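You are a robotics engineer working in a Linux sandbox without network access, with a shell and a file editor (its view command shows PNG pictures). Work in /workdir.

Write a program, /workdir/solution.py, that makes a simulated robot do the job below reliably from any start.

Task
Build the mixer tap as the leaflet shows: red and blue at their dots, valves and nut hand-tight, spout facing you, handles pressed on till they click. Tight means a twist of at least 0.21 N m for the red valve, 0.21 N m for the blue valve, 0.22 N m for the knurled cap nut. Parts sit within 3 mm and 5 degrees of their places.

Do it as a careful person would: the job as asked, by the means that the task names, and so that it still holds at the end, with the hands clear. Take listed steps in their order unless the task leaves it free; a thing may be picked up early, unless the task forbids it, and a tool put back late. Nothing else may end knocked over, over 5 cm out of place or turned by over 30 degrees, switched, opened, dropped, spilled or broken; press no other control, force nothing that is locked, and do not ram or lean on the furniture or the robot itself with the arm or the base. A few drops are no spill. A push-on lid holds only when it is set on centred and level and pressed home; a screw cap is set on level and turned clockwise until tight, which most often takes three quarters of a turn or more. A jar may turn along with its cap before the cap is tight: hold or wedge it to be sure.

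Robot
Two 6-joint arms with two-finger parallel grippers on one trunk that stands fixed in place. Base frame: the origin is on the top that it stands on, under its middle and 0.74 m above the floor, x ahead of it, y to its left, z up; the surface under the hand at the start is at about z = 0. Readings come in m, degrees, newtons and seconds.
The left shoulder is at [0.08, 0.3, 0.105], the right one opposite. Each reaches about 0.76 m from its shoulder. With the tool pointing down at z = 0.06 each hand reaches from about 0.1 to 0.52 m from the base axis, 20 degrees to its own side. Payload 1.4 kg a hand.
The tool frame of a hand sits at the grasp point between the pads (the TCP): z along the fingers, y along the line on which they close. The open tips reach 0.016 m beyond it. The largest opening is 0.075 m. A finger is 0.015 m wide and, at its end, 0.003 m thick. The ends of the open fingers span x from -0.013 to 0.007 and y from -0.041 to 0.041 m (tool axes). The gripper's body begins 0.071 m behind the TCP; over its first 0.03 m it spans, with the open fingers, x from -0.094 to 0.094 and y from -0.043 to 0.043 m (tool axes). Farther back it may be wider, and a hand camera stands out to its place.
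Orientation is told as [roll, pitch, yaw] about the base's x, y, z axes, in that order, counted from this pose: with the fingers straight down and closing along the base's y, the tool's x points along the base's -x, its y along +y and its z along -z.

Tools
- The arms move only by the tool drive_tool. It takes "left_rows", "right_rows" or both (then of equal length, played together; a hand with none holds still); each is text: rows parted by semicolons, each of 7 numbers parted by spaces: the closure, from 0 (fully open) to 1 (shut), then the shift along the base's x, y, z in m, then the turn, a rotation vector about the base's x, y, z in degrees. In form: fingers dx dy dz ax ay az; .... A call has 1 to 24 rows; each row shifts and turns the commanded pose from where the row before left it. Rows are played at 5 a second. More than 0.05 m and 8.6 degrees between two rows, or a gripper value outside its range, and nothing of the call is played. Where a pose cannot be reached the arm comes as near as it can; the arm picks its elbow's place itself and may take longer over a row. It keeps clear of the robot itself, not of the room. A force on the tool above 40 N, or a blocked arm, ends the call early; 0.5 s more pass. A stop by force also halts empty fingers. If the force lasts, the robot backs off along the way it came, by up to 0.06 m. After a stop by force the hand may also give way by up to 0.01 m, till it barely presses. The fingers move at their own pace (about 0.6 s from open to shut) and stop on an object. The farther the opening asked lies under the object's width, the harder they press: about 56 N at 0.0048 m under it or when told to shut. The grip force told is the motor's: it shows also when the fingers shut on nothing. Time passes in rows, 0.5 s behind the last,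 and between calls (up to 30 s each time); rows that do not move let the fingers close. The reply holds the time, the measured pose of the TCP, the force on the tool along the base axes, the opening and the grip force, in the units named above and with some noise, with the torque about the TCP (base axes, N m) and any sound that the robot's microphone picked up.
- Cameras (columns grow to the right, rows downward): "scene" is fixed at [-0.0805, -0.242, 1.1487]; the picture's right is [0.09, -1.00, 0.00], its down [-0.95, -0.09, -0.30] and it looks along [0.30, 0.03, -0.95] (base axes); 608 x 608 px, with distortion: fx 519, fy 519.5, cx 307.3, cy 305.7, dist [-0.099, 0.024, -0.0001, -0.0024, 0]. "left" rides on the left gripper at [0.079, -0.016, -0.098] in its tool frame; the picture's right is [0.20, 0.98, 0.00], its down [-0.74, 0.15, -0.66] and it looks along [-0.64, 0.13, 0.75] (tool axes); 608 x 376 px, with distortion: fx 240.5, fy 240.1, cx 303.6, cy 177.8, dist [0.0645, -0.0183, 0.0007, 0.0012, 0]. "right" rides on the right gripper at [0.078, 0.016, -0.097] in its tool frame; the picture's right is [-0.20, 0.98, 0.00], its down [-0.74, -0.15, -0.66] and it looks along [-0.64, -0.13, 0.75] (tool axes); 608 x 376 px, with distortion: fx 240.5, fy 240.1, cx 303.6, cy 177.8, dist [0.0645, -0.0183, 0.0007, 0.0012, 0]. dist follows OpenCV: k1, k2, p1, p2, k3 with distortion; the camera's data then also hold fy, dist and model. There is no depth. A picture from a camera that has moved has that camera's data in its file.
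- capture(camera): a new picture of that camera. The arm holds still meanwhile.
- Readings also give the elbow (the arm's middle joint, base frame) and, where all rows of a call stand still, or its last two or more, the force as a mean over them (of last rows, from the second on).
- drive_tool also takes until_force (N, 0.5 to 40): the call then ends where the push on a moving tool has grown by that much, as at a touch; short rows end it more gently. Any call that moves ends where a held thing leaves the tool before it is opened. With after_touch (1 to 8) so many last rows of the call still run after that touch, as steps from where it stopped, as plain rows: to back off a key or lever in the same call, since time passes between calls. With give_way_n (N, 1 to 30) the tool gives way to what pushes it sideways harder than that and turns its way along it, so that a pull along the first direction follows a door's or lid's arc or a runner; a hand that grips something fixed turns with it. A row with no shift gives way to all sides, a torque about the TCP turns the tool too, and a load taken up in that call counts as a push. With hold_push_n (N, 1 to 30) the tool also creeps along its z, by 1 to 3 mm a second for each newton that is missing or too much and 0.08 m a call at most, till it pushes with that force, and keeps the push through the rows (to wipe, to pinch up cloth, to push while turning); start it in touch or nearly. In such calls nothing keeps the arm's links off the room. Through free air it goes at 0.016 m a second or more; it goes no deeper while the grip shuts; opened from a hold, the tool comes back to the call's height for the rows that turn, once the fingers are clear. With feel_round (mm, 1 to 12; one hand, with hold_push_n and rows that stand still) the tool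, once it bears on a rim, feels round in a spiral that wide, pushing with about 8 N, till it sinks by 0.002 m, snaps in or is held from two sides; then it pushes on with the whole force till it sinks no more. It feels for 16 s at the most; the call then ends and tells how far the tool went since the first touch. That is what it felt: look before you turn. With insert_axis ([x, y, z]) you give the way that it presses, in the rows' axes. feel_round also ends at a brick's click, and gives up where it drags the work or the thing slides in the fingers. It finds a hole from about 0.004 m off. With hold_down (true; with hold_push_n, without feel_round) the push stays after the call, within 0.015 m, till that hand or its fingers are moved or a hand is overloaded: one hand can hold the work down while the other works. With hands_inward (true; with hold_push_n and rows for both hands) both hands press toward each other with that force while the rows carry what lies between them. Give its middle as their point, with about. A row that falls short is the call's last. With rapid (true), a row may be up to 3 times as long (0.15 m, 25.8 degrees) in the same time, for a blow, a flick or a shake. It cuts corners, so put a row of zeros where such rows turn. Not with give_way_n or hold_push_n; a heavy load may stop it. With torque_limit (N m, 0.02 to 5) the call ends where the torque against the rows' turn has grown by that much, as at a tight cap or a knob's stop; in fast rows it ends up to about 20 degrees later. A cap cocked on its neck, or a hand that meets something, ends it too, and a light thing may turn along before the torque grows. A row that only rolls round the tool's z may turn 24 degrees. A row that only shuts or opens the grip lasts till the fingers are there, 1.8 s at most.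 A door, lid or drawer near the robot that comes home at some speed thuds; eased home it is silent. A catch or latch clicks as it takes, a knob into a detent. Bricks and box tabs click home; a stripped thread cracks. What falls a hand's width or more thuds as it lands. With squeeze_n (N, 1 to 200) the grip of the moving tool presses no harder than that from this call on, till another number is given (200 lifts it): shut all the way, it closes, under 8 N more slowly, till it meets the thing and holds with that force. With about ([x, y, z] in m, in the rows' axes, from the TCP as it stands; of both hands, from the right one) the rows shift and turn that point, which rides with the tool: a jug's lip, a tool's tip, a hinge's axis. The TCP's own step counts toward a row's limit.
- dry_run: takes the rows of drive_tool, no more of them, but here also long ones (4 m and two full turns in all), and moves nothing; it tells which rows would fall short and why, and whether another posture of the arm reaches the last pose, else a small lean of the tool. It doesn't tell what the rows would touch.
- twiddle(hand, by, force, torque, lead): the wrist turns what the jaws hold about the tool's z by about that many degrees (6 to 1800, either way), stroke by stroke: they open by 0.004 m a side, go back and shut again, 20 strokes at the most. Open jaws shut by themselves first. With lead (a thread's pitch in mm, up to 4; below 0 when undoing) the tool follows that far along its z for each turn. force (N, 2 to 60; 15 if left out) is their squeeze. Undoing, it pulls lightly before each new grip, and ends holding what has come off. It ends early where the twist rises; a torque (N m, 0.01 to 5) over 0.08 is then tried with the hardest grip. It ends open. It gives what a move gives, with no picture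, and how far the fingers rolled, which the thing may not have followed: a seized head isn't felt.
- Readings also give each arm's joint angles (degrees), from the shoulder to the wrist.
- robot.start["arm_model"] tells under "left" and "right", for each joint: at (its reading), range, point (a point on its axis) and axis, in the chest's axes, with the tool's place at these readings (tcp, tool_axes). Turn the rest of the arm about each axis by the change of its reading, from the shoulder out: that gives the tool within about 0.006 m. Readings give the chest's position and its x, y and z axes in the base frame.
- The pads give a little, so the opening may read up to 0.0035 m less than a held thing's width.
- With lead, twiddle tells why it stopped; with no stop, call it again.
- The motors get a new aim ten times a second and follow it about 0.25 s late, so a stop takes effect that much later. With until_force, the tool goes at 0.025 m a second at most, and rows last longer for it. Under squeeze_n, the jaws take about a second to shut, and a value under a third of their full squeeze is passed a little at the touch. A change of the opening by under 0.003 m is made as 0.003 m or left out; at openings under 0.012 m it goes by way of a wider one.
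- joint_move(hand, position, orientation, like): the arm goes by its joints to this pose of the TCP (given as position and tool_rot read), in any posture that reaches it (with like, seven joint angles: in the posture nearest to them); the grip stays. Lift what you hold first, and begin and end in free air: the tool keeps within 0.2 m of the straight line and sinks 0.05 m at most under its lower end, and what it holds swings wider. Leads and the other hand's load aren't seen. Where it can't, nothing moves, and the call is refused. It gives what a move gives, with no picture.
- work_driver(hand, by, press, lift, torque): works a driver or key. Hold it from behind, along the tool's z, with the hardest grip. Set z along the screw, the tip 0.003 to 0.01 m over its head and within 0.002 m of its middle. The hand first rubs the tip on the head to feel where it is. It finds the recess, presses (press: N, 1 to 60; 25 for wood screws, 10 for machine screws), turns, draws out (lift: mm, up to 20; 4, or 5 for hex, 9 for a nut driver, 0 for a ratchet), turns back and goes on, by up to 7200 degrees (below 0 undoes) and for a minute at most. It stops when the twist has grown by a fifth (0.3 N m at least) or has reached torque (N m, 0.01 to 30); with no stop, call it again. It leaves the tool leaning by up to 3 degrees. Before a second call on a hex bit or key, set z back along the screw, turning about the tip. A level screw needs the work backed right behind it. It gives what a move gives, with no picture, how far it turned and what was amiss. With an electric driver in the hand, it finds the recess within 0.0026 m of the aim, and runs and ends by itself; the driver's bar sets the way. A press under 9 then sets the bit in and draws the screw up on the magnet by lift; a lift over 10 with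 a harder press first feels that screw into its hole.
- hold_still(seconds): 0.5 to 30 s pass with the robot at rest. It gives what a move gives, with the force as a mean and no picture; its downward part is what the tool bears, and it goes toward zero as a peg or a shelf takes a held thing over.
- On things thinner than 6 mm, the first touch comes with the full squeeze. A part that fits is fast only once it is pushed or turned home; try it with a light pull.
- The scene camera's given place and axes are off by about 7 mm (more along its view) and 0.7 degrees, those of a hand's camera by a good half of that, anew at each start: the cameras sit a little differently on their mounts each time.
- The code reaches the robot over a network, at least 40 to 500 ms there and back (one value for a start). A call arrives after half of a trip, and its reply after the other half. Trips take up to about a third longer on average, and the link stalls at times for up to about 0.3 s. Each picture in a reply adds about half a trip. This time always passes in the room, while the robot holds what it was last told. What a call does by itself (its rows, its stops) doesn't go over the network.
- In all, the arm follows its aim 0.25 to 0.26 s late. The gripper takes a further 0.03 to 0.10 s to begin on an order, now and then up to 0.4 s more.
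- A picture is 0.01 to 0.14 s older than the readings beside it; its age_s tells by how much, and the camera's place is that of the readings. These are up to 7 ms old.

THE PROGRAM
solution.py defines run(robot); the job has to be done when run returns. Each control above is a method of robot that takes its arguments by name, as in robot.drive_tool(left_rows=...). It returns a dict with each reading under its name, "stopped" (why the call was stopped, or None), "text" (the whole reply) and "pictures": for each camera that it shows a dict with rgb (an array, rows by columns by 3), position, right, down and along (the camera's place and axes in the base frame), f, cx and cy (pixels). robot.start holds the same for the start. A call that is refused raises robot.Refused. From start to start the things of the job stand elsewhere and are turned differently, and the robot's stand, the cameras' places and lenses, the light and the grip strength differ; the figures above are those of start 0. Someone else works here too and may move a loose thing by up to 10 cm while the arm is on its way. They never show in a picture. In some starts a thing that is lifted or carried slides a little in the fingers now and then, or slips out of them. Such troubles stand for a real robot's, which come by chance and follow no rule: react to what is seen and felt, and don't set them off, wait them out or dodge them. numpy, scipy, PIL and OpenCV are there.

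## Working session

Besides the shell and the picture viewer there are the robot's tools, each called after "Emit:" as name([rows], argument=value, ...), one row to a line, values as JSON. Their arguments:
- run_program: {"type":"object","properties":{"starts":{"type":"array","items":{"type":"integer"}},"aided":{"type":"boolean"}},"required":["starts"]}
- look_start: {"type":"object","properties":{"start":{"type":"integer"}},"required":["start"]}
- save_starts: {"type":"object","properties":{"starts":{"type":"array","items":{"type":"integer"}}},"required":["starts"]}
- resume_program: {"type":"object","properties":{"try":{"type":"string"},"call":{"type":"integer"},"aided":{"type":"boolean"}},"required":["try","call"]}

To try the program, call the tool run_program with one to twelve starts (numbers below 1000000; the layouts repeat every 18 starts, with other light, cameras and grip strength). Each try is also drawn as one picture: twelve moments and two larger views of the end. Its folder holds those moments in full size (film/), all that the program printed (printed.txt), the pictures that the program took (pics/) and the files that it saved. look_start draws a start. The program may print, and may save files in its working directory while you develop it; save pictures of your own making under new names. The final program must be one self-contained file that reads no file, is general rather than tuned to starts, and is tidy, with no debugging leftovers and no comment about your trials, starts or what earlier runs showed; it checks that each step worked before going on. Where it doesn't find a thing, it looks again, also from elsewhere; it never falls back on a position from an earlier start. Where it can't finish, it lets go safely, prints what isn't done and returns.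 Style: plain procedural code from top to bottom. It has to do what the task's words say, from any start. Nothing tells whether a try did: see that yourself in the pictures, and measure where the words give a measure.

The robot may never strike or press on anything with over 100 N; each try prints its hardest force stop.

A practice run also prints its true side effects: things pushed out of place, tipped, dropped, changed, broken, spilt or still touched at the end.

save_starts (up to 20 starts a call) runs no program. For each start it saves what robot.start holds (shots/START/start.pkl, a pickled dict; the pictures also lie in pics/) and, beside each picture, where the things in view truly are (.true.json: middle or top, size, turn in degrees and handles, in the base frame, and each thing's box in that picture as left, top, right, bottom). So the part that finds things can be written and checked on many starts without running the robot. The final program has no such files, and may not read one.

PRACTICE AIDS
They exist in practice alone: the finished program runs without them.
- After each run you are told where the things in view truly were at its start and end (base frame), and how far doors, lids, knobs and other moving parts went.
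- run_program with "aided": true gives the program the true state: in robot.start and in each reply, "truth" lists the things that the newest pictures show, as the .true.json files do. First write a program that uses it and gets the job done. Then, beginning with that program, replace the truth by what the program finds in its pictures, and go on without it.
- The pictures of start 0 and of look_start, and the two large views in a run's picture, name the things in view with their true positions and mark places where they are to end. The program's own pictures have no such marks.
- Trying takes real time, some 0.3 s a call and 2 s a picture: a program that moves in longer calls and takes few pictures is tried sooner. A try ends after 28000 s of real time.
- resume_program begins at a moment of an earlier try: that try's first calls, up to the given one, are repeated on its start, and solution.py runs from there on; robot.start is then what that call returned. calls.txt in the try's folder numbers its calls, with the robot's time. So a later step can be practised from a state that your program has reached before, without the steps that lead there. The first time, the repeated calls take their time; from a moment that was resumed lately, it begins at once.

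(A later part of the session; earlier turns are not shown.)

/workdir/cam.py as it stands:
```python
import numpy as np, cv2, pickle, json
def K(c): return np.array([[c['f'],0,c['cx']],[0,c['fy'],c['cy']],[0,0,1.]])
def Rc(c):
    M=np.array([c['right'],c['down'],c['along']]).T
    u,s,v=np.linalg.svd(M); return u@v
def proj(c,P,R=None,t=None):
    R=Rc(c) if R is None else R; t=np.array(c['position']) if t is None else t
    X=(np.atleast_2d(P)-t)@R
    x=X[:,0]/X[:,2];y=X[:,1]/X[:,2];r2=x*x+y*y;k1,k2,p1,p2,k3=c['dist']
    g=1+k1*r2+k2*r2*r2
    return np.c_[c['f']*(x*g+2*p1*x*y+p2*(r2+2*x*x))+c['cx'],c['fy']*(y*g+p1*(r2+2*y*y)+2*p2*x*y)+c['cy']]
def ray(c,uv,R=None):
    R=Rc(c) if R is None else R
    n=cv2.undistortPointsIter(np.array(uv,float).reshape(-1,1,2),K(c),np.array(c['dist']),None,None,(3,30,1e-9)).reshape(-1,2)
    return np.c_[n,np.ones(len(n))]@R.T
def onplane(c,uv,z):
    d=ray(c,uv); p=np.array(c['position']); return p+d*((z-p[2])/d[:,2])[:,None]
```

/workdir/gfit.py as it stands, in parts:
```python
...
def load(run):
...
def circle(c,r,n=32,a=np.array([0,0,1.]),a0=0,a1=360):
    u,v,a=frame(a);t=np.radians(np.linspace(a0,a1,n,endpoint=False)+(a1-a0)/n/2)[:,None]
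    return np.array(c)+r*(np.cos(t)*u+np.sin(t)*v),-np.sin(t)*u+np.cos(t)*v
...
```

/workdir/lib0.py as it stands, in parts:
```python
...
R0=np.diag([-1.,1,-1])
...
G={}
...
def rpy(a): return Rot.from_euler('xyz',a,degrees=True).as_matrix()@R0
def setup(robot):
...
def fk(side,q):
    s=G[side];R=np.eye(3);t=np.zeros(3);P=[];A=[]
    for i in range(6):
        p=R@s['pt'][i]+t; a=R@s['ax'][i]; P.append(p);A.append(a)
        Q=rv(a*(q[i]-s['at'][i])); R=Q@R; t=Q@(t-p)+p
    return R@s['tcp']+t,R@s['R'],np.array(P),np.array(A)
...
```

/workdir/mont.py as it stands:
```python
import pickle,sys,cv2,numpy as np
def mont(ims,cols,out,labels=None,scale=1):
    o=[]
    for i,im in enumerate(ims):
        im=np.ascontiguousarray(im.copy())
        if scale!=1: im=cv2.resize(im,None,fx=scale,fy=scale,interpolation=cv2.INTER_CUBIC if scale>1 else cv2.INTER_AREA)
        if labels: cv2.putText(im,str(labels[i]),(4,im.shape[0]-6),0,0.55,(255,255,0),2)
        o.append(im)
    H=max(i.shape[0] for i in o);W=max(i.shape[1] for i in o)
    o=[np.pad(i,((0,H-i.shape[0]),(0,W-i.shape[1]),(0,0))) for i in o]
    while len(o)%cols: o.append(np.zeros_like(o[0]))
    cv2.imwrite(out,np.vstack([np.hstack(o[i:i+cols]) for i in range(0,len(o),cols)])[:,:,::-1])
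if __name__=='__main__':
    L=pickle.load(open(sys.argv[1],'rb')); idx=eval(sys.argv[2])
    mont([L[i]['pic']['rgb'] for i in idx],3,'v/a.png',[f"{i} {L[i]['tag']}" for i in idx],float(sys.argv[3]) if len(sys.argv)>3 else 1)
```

View /workdir/v/b.png

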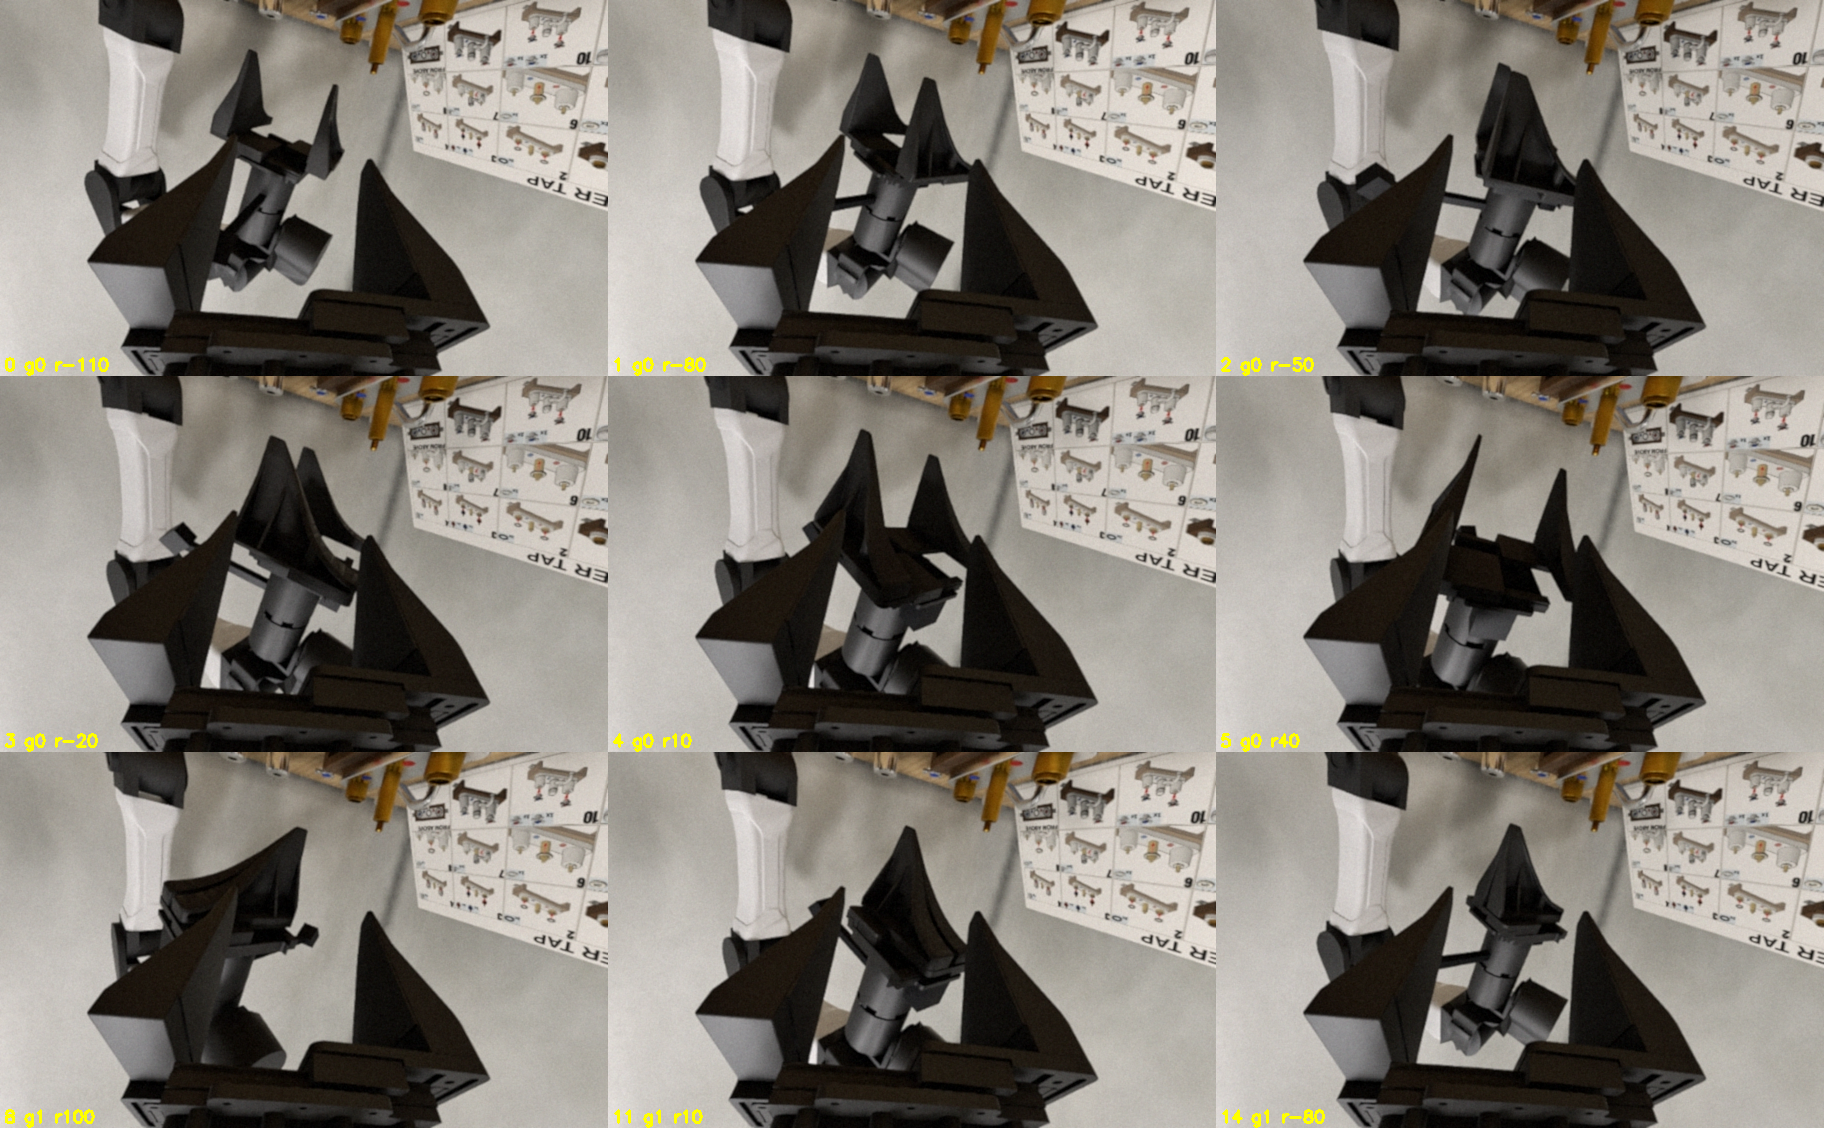

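View /workdir/v/a.png

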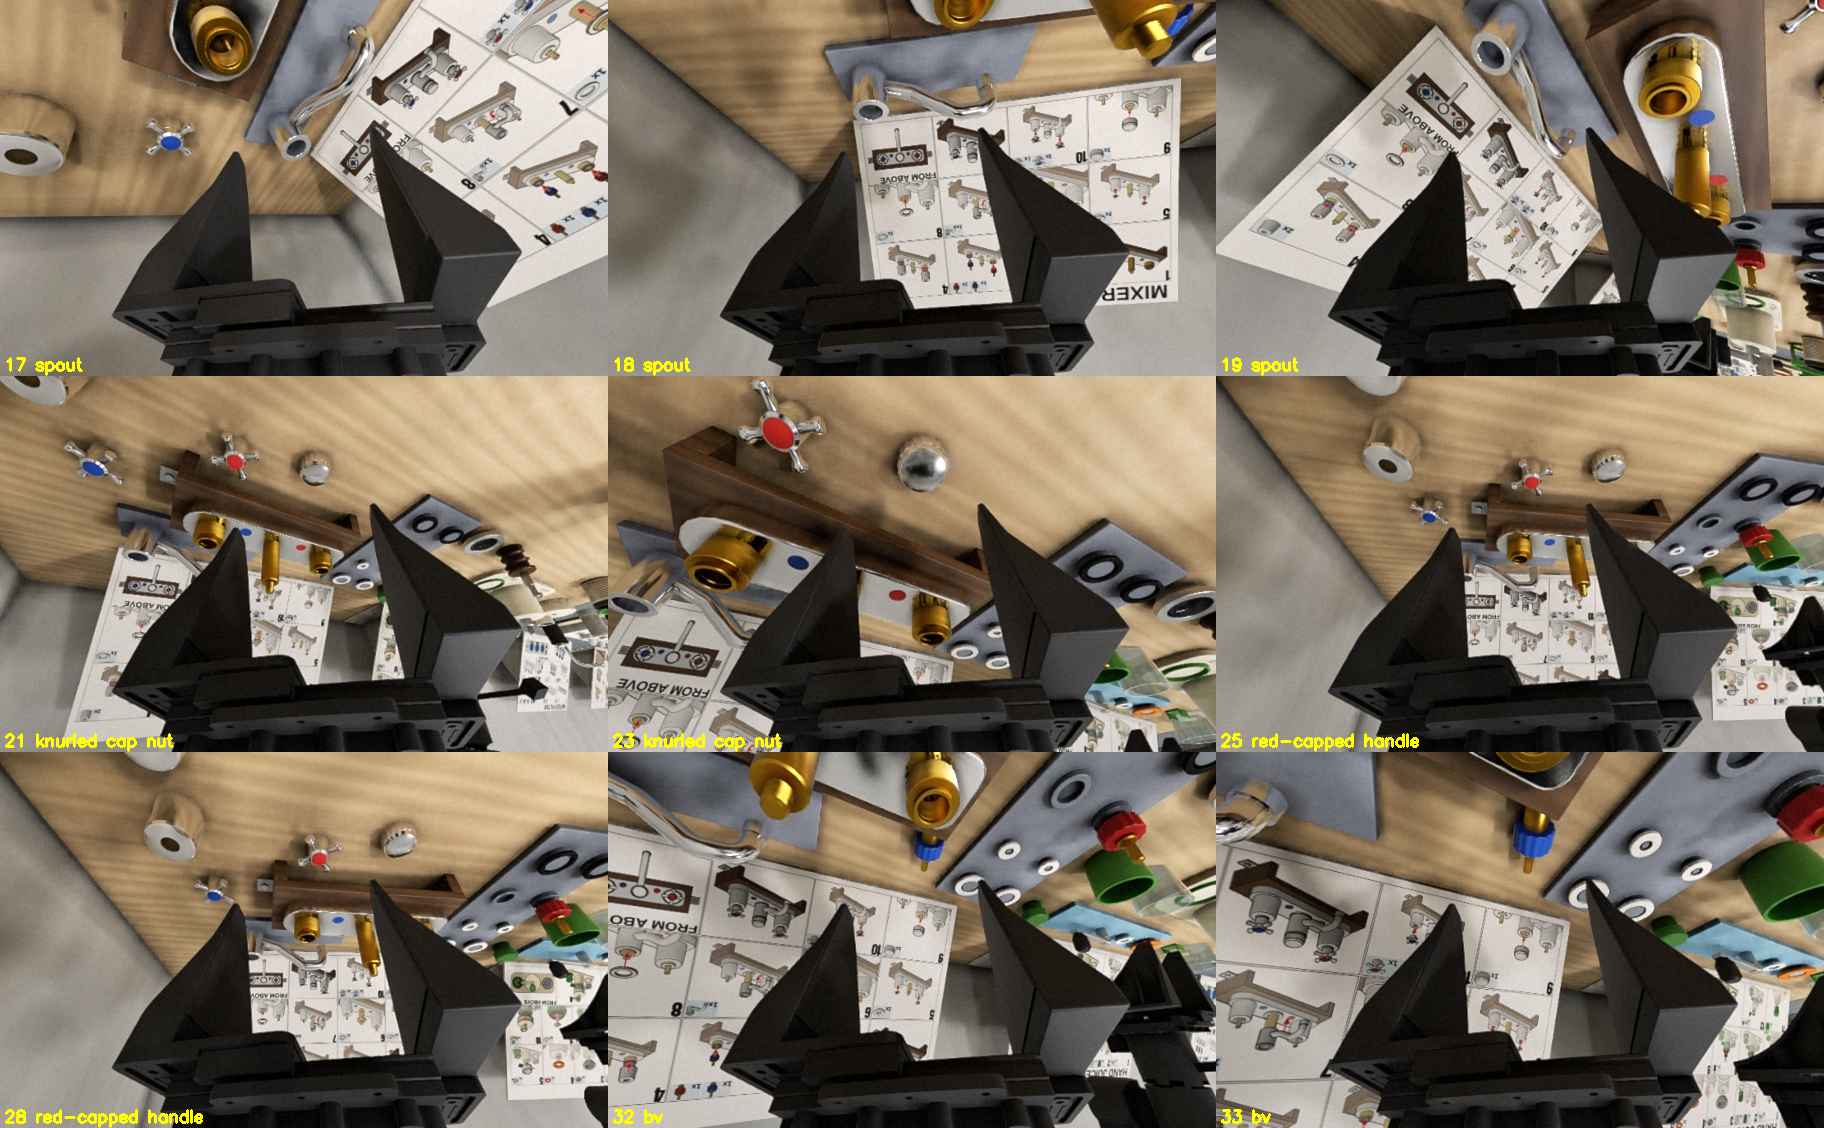

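```bash
cd /workdir && cat > g7.py <<'E'
from cam import *
from mont import mont
from lib0 import rpy,rv
L=pickle.load(open('runs/006_start4/log.pkl','rb'))
ims=[];lab=[]
for i in range(16):
    l=L[i];p=np.array(l['read']['right_position']);R=rpy(l['read']['right_tool_rot'])
    e=R.T@(np.array(l['pic']['position'])-p);print(i,(e*1e3).round())
for i,pl in ((2,'y'),(13,'y'),(8,'y'),(7,'y'),(5,'x'),(10,'x')):
    l=L[i];p=np.array(l['read']['right_position']);R=rpy(l['read']['right_tool_rot']);e=R.T@(np.array(l['pic']['position'])-p)
    zz,aa=np.meshgrid(np.arange(30,-130,-.4),np.arange(-110,110,.4),indexing='ij')
    o=np.sign(e[1])*l['read']['right_opening']*500
    P=np.stack([aa,aa*0+o,zz],-1) if pl=='y' else np.stack([aa*0,aa,zz],-1)
    u=proj(l['pic'],P.reshape(-1,3)/1e3@R.T+p).reshape(*zz.shape,2).astype('float32')
    im=cv2.remap((np.sqrt(l['pic']['rgb']/255.)*255).astype('uint8'),u[...,0],u[...,1],cv2.INTER_CUBIC)
    for r in range(0,im.shape[0],25):
        for c in range(0,im.shape[1],25): cv2.circle(im,(c,r),1,(255,0,0) if (r==75 or c==275) else (0,255,0),-1)
    ims.append(im);lab.append(f'{i}{pl}')
mont(ims,3,'v/a.png',lab)
E
python g7.py
```

```text
0 [210.  62.  10.]
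1 [155. 160.  10.]
2 [ 54. 214.  11.]
3 [-61. 212.  10.]
4 [-158.  154.   12.]
5 [-213.   60.   13.]
6 [-214.  -64.    9.]
7 [-159. -155.   15.]
8 [-156. -160.   13.]
9 [-213.  -61.   10.]
10 [-216.   55.   13.]
11 [-158.  157.   13.]
12 [-59. 214.  11.]
13 [ 56. 214.  13.]
14 [157. 160.  11.]
15 [213.  61.  14.]
```

View /workdir/v/a.png

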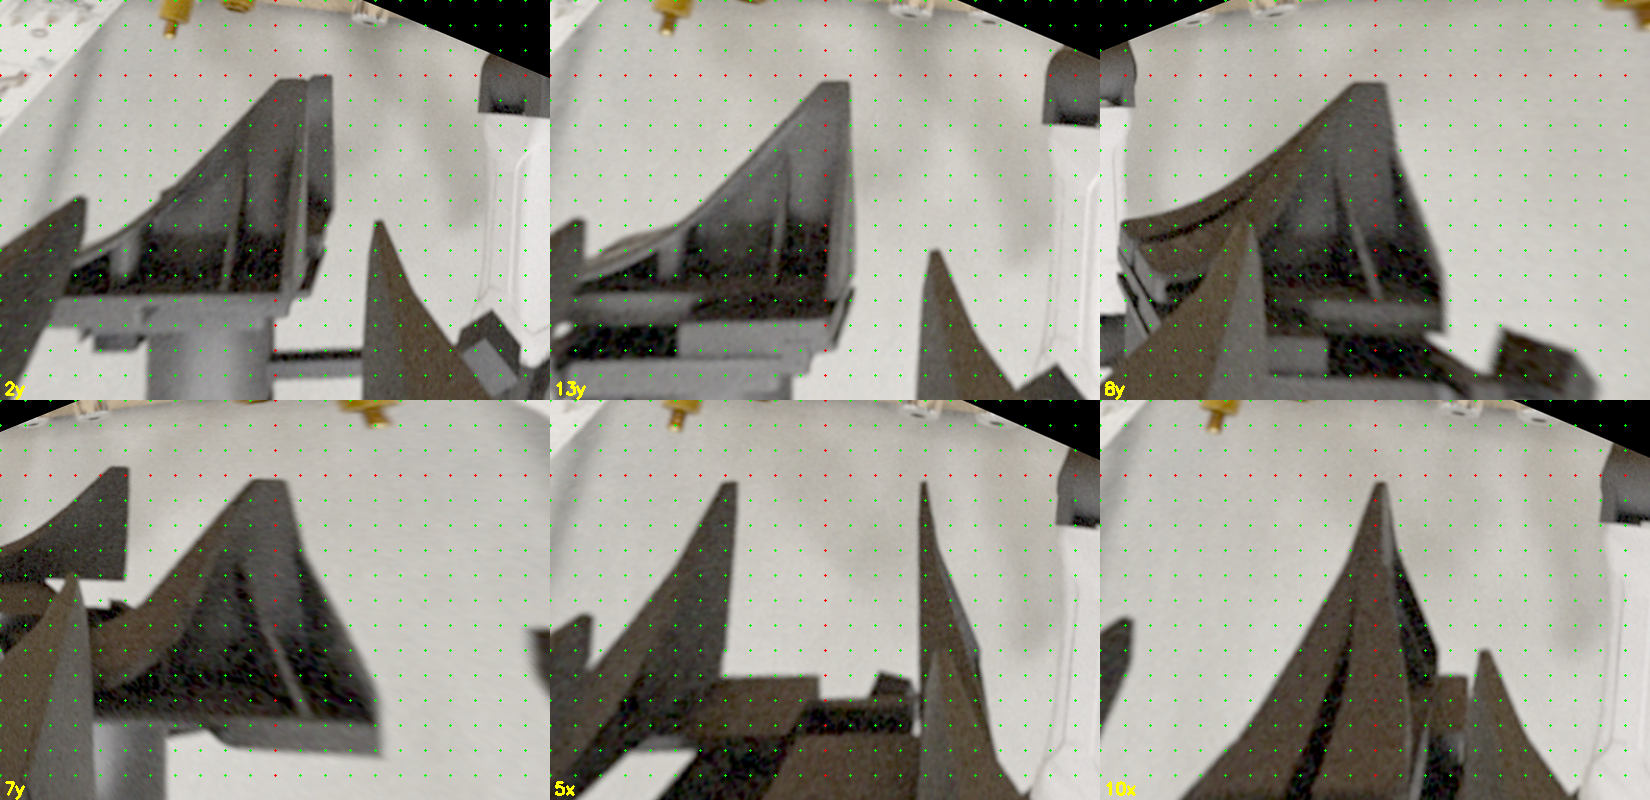

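```bash
cd /workdir && cat > t.py <<'E'
from lib0 import *
np.set_printoptions(precision=1,suppress=True,linewidth=200)
st=pickle.load(open('shots/0/start.pkl','rb'))
class Rb: start=st
setup(Rb)
print(st['arm_model']['right'])
p,R,P,A=fk('right',G['right']['at'])
print((P-p)@R*1e3, A@R)
print(P*1e3,p*1e3)
E
python t.py
```

```text
{'at': [0.37, 26.66, 0.0, 73.59, 81.76, 89.76, 0.33], 'range': [[-148.0, 173.0], [-88.0, 118.0], [0.0, 0.0], [2.0, 175.0], [-88.0, 88.0], [2.0, 178.0], [-118.0, 118.0]], 'point': [[0.06, -0.3, -0.0409], [0.08, -0.2998, 0.0], [0.08, -0.2998, 0.0], [0.1985, -0.2991, 0.236], [0.4502, -0.2974, 0.2514], [0.4871, -0.2972, 0.176], [0.4464, -0.2973, 0.1422]], 'axis': [[0.0, 0.0, 1.0], [-0.0065, 1.0, 0.0], [0.0, 0.0, 0.0], [-0.0065, 1.0, 0.0], [-0.0065, 1.0, 0.0], [-0.9994, -0.0065, 0.0352], [-0.0352, 0.0039, -0.9994]], 'slides': [False, False, False, False, False, False, False], 'tcp': [0.3978, -0.2969, 0.0128], 'tool_axes': [[-0.9994, -0.0007, 0.0352], [-0.0006, 1.0, 0.004], [-0.0352, 0.0039, -0.9994]]}
[[ 335.7   -3.1   65.5]
 [ 317.2   -2.8   24. ]
 [ 207.    -1.2 -216.1]
 [ -44.     0.4 -240.3]
 [ -83.5    0.3 -166.2]
 [ -44.     0.1 -131. ]] [[ 0.  0. -1.]
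 [ 0.  1.  0.]
 [ 0.  1.  0.]
 [ 0.  1.  0.]
 [ 1. -0. -0.]
 [-0. -0.  1.]]
[[  60.  -300.1   64.1]
 [  80.  -299.9  105. ]
 [ 198.5 -299.2  341. ]
 [ 450.2 -297.5  356.4]
 [ 487.1 -297.3  281. ]
 [ 446.4 -297.4  247.2]] [ 397.8 -297.   117.8]
```

```bash
cd /workdir && df -h . | tail -1
cat > t.py <<'E'
from lib0 import *
np.set_printoptions(precision=2,suppress=True,linewidth=200)
for s in range(18):
  st=pickle.load(open(f'shots/{s}/start.pkl','rb'))
  class Rb: start=st
  setup(Rb)
  for side in ('right','left')[:1+(s<2)]:
    p,R,P,A=fk(side,np.array([0,0,90,90,90,0.]))
    print(s,(P*1e3).ravel(),p*1e3, Rot.from_matrix(R@R0.T).as_rotvec(degrees=True))
st=pickle.load(open(f'shots/4/start.pkl','rb'))
Rb.start=st;setup(Rb)
L=pickle.load(open('runs/005_start4/log.pkl','rb'))
print(L[0]['read'])
for l in L[::4]:
    s=l['cam'];q=np.array(l['read'][s+'_joint angles'])[J];p,R=fk(s,q)[:2]
    print(s,q,(p-l['read'][s+'_position'])*1e3,Rot.from_matrix(R@rpy(l['read'][s+'_tool_rot']).T).as_rotvec(degrees=True))
E
python t.py; cat g4.py; cat g5.py; ls runs/005_start4/pics | head -5; du -sh runs/005_start4/*
```

```text
/dev/vda        252G  1.6G   80G   2% /
0 [  60.   -300.1    64.1    80.   -300.03  105.     80.01 -300.1   369.08  324.96 -300.03  429.02  364.48 -300.06  354.97  324.99 -300.05  319.76] [ 280.97 -300.14  188.73] [-0.    0.01  0.  ]
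0 [ 60.   299.9   64.1   80.   299.84 105.    79.95 299.92 369.01 324.99 299.93 428.99 364.54 299.89 354.99 325.05 299.9  319.76] [281.01 299.91 188.69] [ 0.   -0.    0.01]
1 [  60.   -299.9    64.2    80.   -299.84  105.1    80.02 -299.89  369.18  325.04 -299.9   429.1   364.47 -299.86  355.09  324.95 -299.88  319.84] [ 281.03 -299.94  188.8 ] [-0.  0. -0.]
1 [ 60.   300.1   64.2   80.   300.03 105.1   80.   300.05 369.12 324.97 300.03 429.12 364.51 300.07 355.08 324.96 300.05 319.78] [280.94 300.05 188.82] [-0.    0.01  0.  ]
2 [  60.1  -300.     64.1    80.1  -299.94  105.     80.11 -299.98  368.99  325.1  -299.99  429.01  364.6  -300.05  354.99  325.06 -300.01  319.75] [ 281.03 -300.02  188.69] [-0.    0.01 -0.  ]
3 [  60.1  -300.     64.1    80.1  -300.02  105.     80.08 -299.94  369.08  325.04 -299.98  429.08  364.51 -300.    355.04  325.05 -300.    319.71] [ 281.11 -300.05  188.75] [-0.   -0.01 -0.  ]
4 [  60.   -299.8    64.1    80.   -299.82  105.     79.98 -299.81  369.04  324.96 -299.81  429.01  364.47 -299.83  355.    325.03 -299.83  319.74] [ 280.95 -299.75  188.76] [ 0.   -0.   -0.01]
5 [  60.2  -300.     64.3    80.2  -299.93  105.2    80.17 -300.    369.19  325.21 -299.92  429.24  364.74 -299.96  355.23  325.2  -299.98  319.97] [ 281.26 -300.03  188.87] [-0.01 -0.    0.  ]
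6 [  60.   -300.     64.     80.   -300.02  104.9    80.01 -299.99  368.94  324.99 -300.04  428.93  364.48 -300.05  354.9   325.03 -300.01  319.56] [ 281.01 -299.99  188.59] [-0.  0. -0.]
7 [  59.8  -299.9    64.     79.8  -299.83  104.9    79.76 -299.9   368.94  324.75 -299.83  428.94  364.28 -299.86  354.88  324.77 -299.93  319.65] [ 280.74 -299.95  188.66] [-0.  0. -0.]
8 [  60.   -300.     64.3    80.   -300.03  105.2    80.02 -299.96  369.24  325.   -299.94  429.23  364.46 -299.96  355.22  324.99 -300.    320.01] [ 280.96 -300.06  188.97] [ 0.   -0.   -0.01]
9 [  60.2  -300.1    64.2    80.2  -300.04  105.1    80.22 -300.04  369.14  325.15 -300.05  429.19  364.74 -300.11  355.17  325.18 -300.13  319.82] [ 281.17 -300.09  188.85] [ 0. -0.  0.]
10 [  60.1  -300.     64.1    80.1  -299.94  105.     80.02 -299.94  369.04  325.09 -299.96  429.01  364.55 -300.01  355.01  325.02 -300.03  319.73] [ 281.02 -300.01  188.72] [-0.  0. -0.]
11 [  60.   -299.9    64.     80.   -299.92  104.9    79.98 -299.89  368.94  325.   -299.94  428.97  364.47 -299.95  354.93  324.97 -299.93  319.67] [ 280.94 -299.93  188.62] [ 0.   -0.01 -0.  ]
12 [  60.   -300.     64.3    80.   -299.93  105.2    79.97 -300.01  369.19  324.96 -299.98  429.27  364.5  -300.03  355.23  324.94 -300.06  319.92] [ 280.96 -300.    188.94] [-0. -0. -0.]
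13 [  60.   -300.     64.2    80.   -299.94  105.1    79.97 -299.98  369.09  325.05 -299.98  429.16  364.55 -300.05  355.09  325.05 -300.02  319.78] [ 281.04 -300.    188.83] [-0. -0.  0.]
14 [  59.9  -300.     64.2    79.9  -299.93  105.1    79.85 -299.98  369.09  324.85 -300.01  429.16  364.34 -300.05  355.13  324.88 -299.96  319.89] [ 280.86 -300.03  188.82] [ 0.   -0.01  0.01]
15 [  60.   -300.1    64.1    80.   -300.03  105.     80.02 -300.09  369.04  324.98 -300.11  429.03  364.43 -300.15  355.08  324.95 -300.09  319.75] [ 280.93 -300.09  188.77] [ 0.  0. -0.]
16 [  60.   -300.     64.1    80.   -299.93  105.     79.98 -299.92  368.99  324.95 -299.99  429.01  364.47 -299.94  355.    324.93 -300.03  319.74] [ 280.98 -299.94  188.75] [0.   0.01 0.  ]
17 [  60.1  -299.9    64.     80.1  -299.84  104.9    80.02 -299.84  368.94  325.01 -299.85  428.95  364.53 -299.91  354.89  325.05 -299.95  319.59] [ 281.02 -299.87  188.66] [-0.  0. -0.]
{'stopped': None, 't': 4.2, 'left_position': [0.3978, 0.296, 0.1099], 'left_tool_rot': [-0.3, 1.2, 0.0], 'left_force': [-0.3, -0.2, 0.4], 'left_mean force': [-0.02, -0.27, 0.07], 'left_moment': [-0.07, -0.01, 0.01], 'left_opening': 0.0751, 'left_gripper_force': 0.0, 'left_joint angles': [0.5, 25.8, 0.0, 76.6, 78.9, 89.7, 0.4], 'left_elbow': [0.1949, 0.2991, 0.3429], 'right_position': [0.2998, -0.1808, 0.1709], 'right_tool_rot': [0.0, -15.0, 26.4], 'right_force': [-0.1, -0.3, 1.0], 'right_mean force': [0.45, 0.03, 0.66], 'right_moment': [-0.03, -0.01, 0.01], 'right_opening': 0.0751, 'right_gripper_force': 0.1, 'right_joint angles': [26.5, -4.3, 0.0, 97.5, 71.8, 90.0, 0.1], 'right_elbow': [0.06, -0.2999, 0.3679], 'chest position': [0.0, 0.0002, 0.105], 'chest axes': [[1.0, 0.0, 0.0], [0.0, 1.0, 0.0], [0.0, 0.0, 1.0]]}
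right [26.5 -4.3 97.5 71.8 90.   0.1] [-0.19  0.61  0.14] [ 0.03  0.01 -0.  ]
right [26.3 -4.  98.5 70.5 90.1  0.4] [-0.33  0.27 -0.3 ] [-0.03  0.09 -0.02]
right [ 28.5 -36.1 113.6  72.3  91.3   2. ] [-0.13  0.05 -0.16] [-0.06  0.05  0.06]
right [ 13.8  -9.4 104.5  70.   89.9   0.5] [-0.51  0.16  0.06] [ 0.01  0.11 -0.02]
right [ 41.9   4.7  92.8  67.6  91.7 -52.9] [-0.42 -0.38 -0.5 ] [-0.01  0.13 -0.05]
right [26.3 -3.9 97.6 71.6 90.3 -0.6] [0.21 0.13 0.31] [ 0.08 -0.07 -0.08]
right [ 37.9 -24.5 115.5  74.5  89.9  -0.3] [-0.15 -0.11  0.12] [-0.12  0.03  0.08]
right [ 17.9 -30.6 117.6  77.9  90.2   0.3] [0.05 0.26 0.05] [-0.01 -0.01 -0.02]
right [35.5 14.6 81.7 63.9 90.3  0.1] [0.03 0.49 0.49] [ 0.01 -0.12 -0.03]
left [25.3 16.8 76.5 71.  89.8 -0.2] [0.1  0.   0.06] [ 0.05 -0.02 -0.09]
left [29.   4.3 90.9 69.7 90.  -0.2] [-0.1  0.5 -0. ] [-0.04  0.02 -0.02]
left [ 35.2  -4.7 100.4  69.2  90.    0.1] [ 0.21 -0.04  0.27] [-0.08 -0.07 -0.  ]
left [ 42.9 -20.  111.9  72.9  89.7  -0.7] [-0.46  0.03  0.03] [-0.01  0.01 -0.03]
left [ 43.5 -19.8 112.7  72.5  90.1  -0.1] [-0.09  0.    0.23] [-0.05  0.05 -0.02]
left [ 43.5 -19.8 112.7  72.5  90.1  -0.1] [-0.09  0.2   0.13] [-0.05  0.05  0.08]
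left [ 43.5 -19.8 112.6  72.5  90.1  -0.1] [0.16 0.07 0.49] [-0.12 -0.02  0.08]
from gfit import *
L,V=load('runs/005_start4')
C=np.array([.348,-.150,0])
def ortho(i,o,a,b,na,nb,s=.0004):
    A,B=np.meshgrid(np.arange(na)*s,np.arange(nb)*s)
    P=C+np.array(o)+A.reshape(-1,1)*np.array(a)+B.reshape(-1,1)*np.array(b)
    u=proj(V[i],P).reshape(nb,na,2).astype('float32');im=cv2.remap(V[i]['rgb'],u[...,0],u[...,1],cv2.INTER_CUBIC)
    im=(255*(im/255)**.7).astype('uint8')
    im[::25,::25]=(0,255,0);im[1::25,::25]=(0,255,0);im[::25,1::25]=(0,255,0)
    return im
ims=[ortho(i,[-.042,.15,.07],[0,-1,0],[0,0,-1],750,200) for i in (8,9,22,26)]
ims+=[ortho(i,[.04,.15,.0622],[0,-1,0],[-1,0,0],750,200) for i in (2,3)]
ims+=[ortho(i,[0,.1,.14],[0,-1,0],[0,0,-1],750,200) for i in (8,9)]
mont(ims,2,'v/a.png')
from gfit import *
L,V=load('runs/005_start4')
init=dict(cx=348,cy=-150,yaw=0,sy=76,sr=16,sz=81.3,br=11.3,bi=9,bz=85,pr=10.8,pz=117,tr=5,tz=129,plz=62.2,plw=27,pll=106,cr=14,wx=44.5,wy=120,wz=42,wb=30,leg=14,z0=0,dx=11,dy=38,dr=6.8)
names=list(init);x0=np.array(list(init.values()))/1e3
def m(x,eye):
    d=dict(zip(names,x));C=np.array([d['cx'],d['cy'],0]);Q=Rot.from_rotvec([0,0,d['yaw']]).as_matrix();e=(eye-C)@Q
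    P=[];cy=[];w=d['plw'];z=d['plz'];l=d['pll'];cr=d['cr'];wx=d['wx'];wy=d['wy']
    for s in (1,-1):
        o=np.array([0,s*d['sy'],0])
        P+=[circle(o+Z*d['sz'],d['sr']),circle(o+Z*d['bz'],d['bi'],24),circle(o+Z*d['bz'],d['br'],24),sil(o,d['sr'],z+.002,d['sz'],e,5),circle([-d['dx'],s*d['dy'],z],d['dr'],16)]
        cy+=[(o,Z,d['sr'],.05,d['sz']),(o,Z,d['br'],.05,d['bz'])]
        P+=[seg([s*w,-l+w,z],[s*w,l-cr,z],30),circle([s*(w-cr),l-cr,z],cr,6,Z,*((180,270) if s>0 else (270,360)))]
        P+=[seg([s*wx,-wy,d['wz']],[s*wx,wy,d['wz']],30),seg([-wx,s*wy,d['wz']],[wx,s*wy,d['wz']],15)]
        P+=[seg([-wx,s*wy,d['z0']],[-wx,s*wy,d['wz']],6),seg([-wx,s*(wy-d['leg']),d['z0']],[-wx,s*(wy-d['leg']),d['wb']],5),seg([-wx,s*wy,d['z0']],[-wx,s*(wy-d['leg']),d['z0']],4)]
    P+=[seg([-wx,-wy+.015,d['wb']],[-wx,wy-.015,d['wb']],30),circle([0,-l+w,z],w,20,Z,0,180),seg([-w+cr,l,z],[w-cr,l,z],5)]
    o=np.zeros(3)
    P+=[circle(o+Z*d['pz'],d['pr']),circle(o+Z*d['tz'],d['tr'],16),sil(o,d['pr'],z+.003,d['pz'],e,10),sil(o,d['tr'],d['pz'],d['tz'],e,3)]
    cy+=[(o,Z,d['pr'],.05,d['pz']),(o,Z,d['tr'],.05,d['tz'])]+[(np.array([0,y,0]),Z,w,.04,z) for y in np.linspace(-l+w,l-w,15)]
    p,t,v=cat(P,e,cy);return p@Q.T+C,t@Q.T,v
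x,sd,e,n=fit(V,m,x0,[.002]*len(x0),reach=(3,3,2,2,1.5,1.5,1.2),views=range(0,36))
print(dict(zip(names,(x*1e3).round(2).tolist())),e,n)
T={}
for t in L[0]['truth']: T.setdefault(t['name'],[]).append(np.array(t['centre']))
for c in T['black sealing washer']:
    def m2(x,eye): return cat([circle(x[:3],x[3]),circle(x[:3],x[4]),circle(x[:3]-Z*x[5],x[3])],eye,[(x[:3],Z,x[3],-x[5],0)])
    x2,sd,e,n=fit(V,m2,np.r_[c+Z*.002,.017,.012,.005],[.002]*3+[.001]*3,reach=(3,3,2,2,1.5,1.5));print('washer',x2*1e3,e,n)
c=T['red valve'][0]
def m3(x,eye):
    o=np.r_[x[:2],0];return cat([circle(o+Z*x[2],x[4]),circle(o+Z*x[3],x[4]),sil(o,x[4],x[2],x[3],eye,4),circle(o+Z*x[5],x[6],12),sil(o,x[6],x[3]+.004,x[5],eye,5)],eye,[(o,Z,x[4],x[2],x[3]),(o,Z,x[6],x[3],x[5])])
x3,sd,e,n=fit(V,m3,np.r_[c[:2],.032,.048,.015,.072,.0035],[.002]*7,reach=(3,3,2,2,1.5,1.5));print('valve',x3*1e3,e,n)
draw(V,m3,x3,[40,41,42,44,45,46],half=50,scale=5)
for c in T['valve shroud']:
    def m4(x,eye): return cat([circle(x[:3],x[3]),circle(x[:3],x[4]),sil(x[:3],x[5],-.04,-.003,eye,6)],eye)
    x4,sd,e,n=fit(V,m4,np.r_[c[:2],.0465,.022,.008,.023],[.002]*3+[.001]*3,reach=(3,3,2,2,1.5,1.5));print('shroud',x4*1e3,e,n)
000_left.json
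000_left.png
000_right.json
000_right.png
000_scene.json
36K	runs/005_start4/ba.pkl
4.0K	runs/005_start4/calls.txt
2.7M	runs/005_start4/film
1.4M	runs/005_start4/film.png
41M	runs/005_start4/log.pkl
24M	runs/005_start4/pics
4.0K	runs/005_start4/printed.txt
4.0K	runs/005_start4/sim.pkl
8.0K	runs/005_start4/solution.py
```

```bash
cd /workdir && cat > g8.py <<'E'
from gfit import *
L,V=load('runs/005_start4')
T={}
for l in L:
  for t in l['truth'] or []: T.setdefault(t['name'],{})[tuple(t['centre'])]=t
for k,v in T.items():
    for t in v.values(): print(t)
def crops(p,n,half=.035):
    o=[]
    for i,c in V.items():
        d=p-c['position']
        if d@c['along']<.04: continue
        u=proj(c,p)[0]
        if not(20<u[0]<590 and 15<u[1]<360) or c['mask'][int(u[1]),int(u[0])]: continue
        o.append((np.linalg.norm(d),i))
    ims=[];ids=[]
    for D,i in sorted(o)[:n]:
        c=V[i];d=(p-c['position'])/D;r=np.cross(d,Z);r/=np.linalg.norm(r);dn=np.cross(d,r)
        a,b=np.meshgrid(np.linspace(-half,half,300),np.linspace(-half,half,300))
        u=proj(c,p+a.reshape(-1,1)*r+b.reshape(-1,1)*dn).reshape(300,300,2).astype('float32')
        ims.append(cv2.remap(c['rgb'],u[...,0],u[...,1],cv2.INTER_CUBIC));ids.append(f'{i} D{D*1e3:.0f} el{np.degrees(np.arcsin(-d[2])):.0f}')
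    return ims,ids
A=[];B=[]
for k,h in (('large white ring',.03),('small white ring',.02),('black sealing washer',.03),('knurled cap nut',.03),('red-capped handle',.035)):
    a,b=crops(np.array(list(T[k])[0]),6,h);A+=a;B+=b
mont(A,6,'v/a.png',B)
A=[];B=[]
for k,h in (('swivel spout',.085),('blue valve',.04),('red valve',.04),('valve shroud',.04)):
    a,b=crops(np.array(list(T[k])[0]),6,h);A+=a;B+=b
mont(A,6,'v/b.png',B)
E
python g8.py
```

```text
{'name': 'black sealing washer', 'centre': [0.26, 0.122, 0.021], 'size': [0.034, 0.034, 0.005], 'yaw': -91.0, 'tilt': 0, 'foot_top_z': [0.018, 0.023]}
{'name': 'black sealing washer', 'centre': [0.259, 0.058, 0.021], 'size': [0.034, 0.034, 0.005], 'yaw': -91.0, 'tilt': 0, 'foot_top_z': [0.018, 0.023]}
{'name': 'valve shroud', 'centre': [0.176, -0.354, 0.023], 'size': [0.046, 0.046, 0.046], 'yaw': 92.0, 'tilt': 0, 'foot_top_z': [0.0, 0.047]}
{'name': 'valve shroud', 'centre': [0.258, -0.364, 0.023], 'size': [0.046, 0.046, 0.046], 'yaw': -134.0, 'tilt': 0, 'foot_top_z': [0.0, 0.047]}
{'name': 'small white ring', 'centre': [0.395, 0.119, 0.02], 'size': [0.022, 0.022, 0.004], 'yaw': -91.0, 'tilt': 0, 'foot_top_z': [0.018, 0.022]}
{'name': 'small white ring', 'centre': [0.394, 0.055, 0.02], 'size': [0.022, 0.022, 0.004], 'yaw': -91.0, 'tilt': 0, 'foot_top_z': [0.018, 0.022]}
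{'name': 'large white ring', 'centre': [0.46, 0.117, 0.02], 'size': [0.038, 0.036, 0.004], 'yaw': -91.0, 'tilt': 0, 'foot_top_z': [0.018, 0.022]}
{'name': 'large white ring', 'centre': [0.459, 0.053, 0.02], 'size': [0.038, 0.036, 0.004], 'yaw': -91.0, 'tilt': 0, 'foot_top_z': [0.018, 0.022]}
{'name': 'swivel spout', 'centre': [0.458, -0.244, 0.045], 'size': [0.036, 0.145, 0.073], 'yaw': -178.0, 'tilt': 2, 'foot_top_z': [0.007, 0.083]}
{'name': 'red valve', 'centre': [0.327, 0.12, 0.041], 'size': [0.031, 0.031, 0.062], 'yaw': -91.0, 'tilt': 0, 'foot_top_z': [0.01, 0.072]}
{'name': 'red-capped handle', 'centre': [0.273, -0.222, 0.014], 'size': [0.05, 0.05, 0.028], 'yaw': 36.0, 'tilt': 0, 'foot_top_z': [0.0, 0.028]}
{'name': 'blue valve', 'centre': [0.431, -0.025, 0.016], 'size': [0.031, 0.031, 0.062], 'yaw': -160.0, 'tilt': 90, 'foot_top_z': [0.0, 0.031]}
{'name': 'blue-capped handle', 'centre': [0.348, -0.344, 0.014], 'size': [0.05, 0.05, 0.028], 'yaw': 144.0, 'tilt': 0, 'foot_top_z': [0.0, 0.028]}
{'name': 'knurled cap nut', 'centre': [0.255, -0.135, 0.011], 'size': [0.036, 0.036, 0.022], 'yaw': 129.0, 'tilt': 0, 'foot_top_z': [0.0, 0.022]}
{'name': 'clear juice cup', 'centre': [0.368, 0.285, 0.026], 'size': [0.054, 0.053, 0.052], 'yaw': -90.0, 'tilt': 0, 'foot_top_z': [0.0, 0.052]}
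{'name': 'crank', 'centre': [0.478, 0.329, 0.039], 'size': [0.095, 0.022, 0.063], 'yaw': -90.0, 'tilt': 4, 'foot_top_z': [0.004, 0.074]}
{'name': 'green pulp cup', 'centre': [0.368, 0.198, 0.026], 'size': [0.054, 0.053, 0.052], 'yaw': -90.0, 'tilt': 0, 'foot_top_z': [0.0, 0.052]}
{'name': 'grey parts board', 'centre': [0.359, 0.088, 0.011], 'size': [0.125, 0.27, 0.021], 'yaw': -91.0, 'tilt': 0, 'foot_top_z': [0.0, 0.021]}
{'name': 'green pusher', 'centre': [0.478, 0.195, 0.016], 'size': [0.036, 0.036, 0.032], 'yaw': -90.0, 'tilt': 0, 'foot_top_z': [0.0, 0.032]}
{'name': 'pip sieve', 'centre': [0.253, 0.198, 0.009], 'size': [0.057, 0.056, 0.018], 'yaw': -90.0, 'tilt': 0, 'foot_top_z': [0.0, 0.018]}
{'name': 'brown auger', 'centre': [0.253, 0.29, 0.048], 'size': [0.039, 0.039, 0.095], 'yaw': -90.0, 'tilt': 0, 'foot_top_z': [0.0, 0.095]}
```

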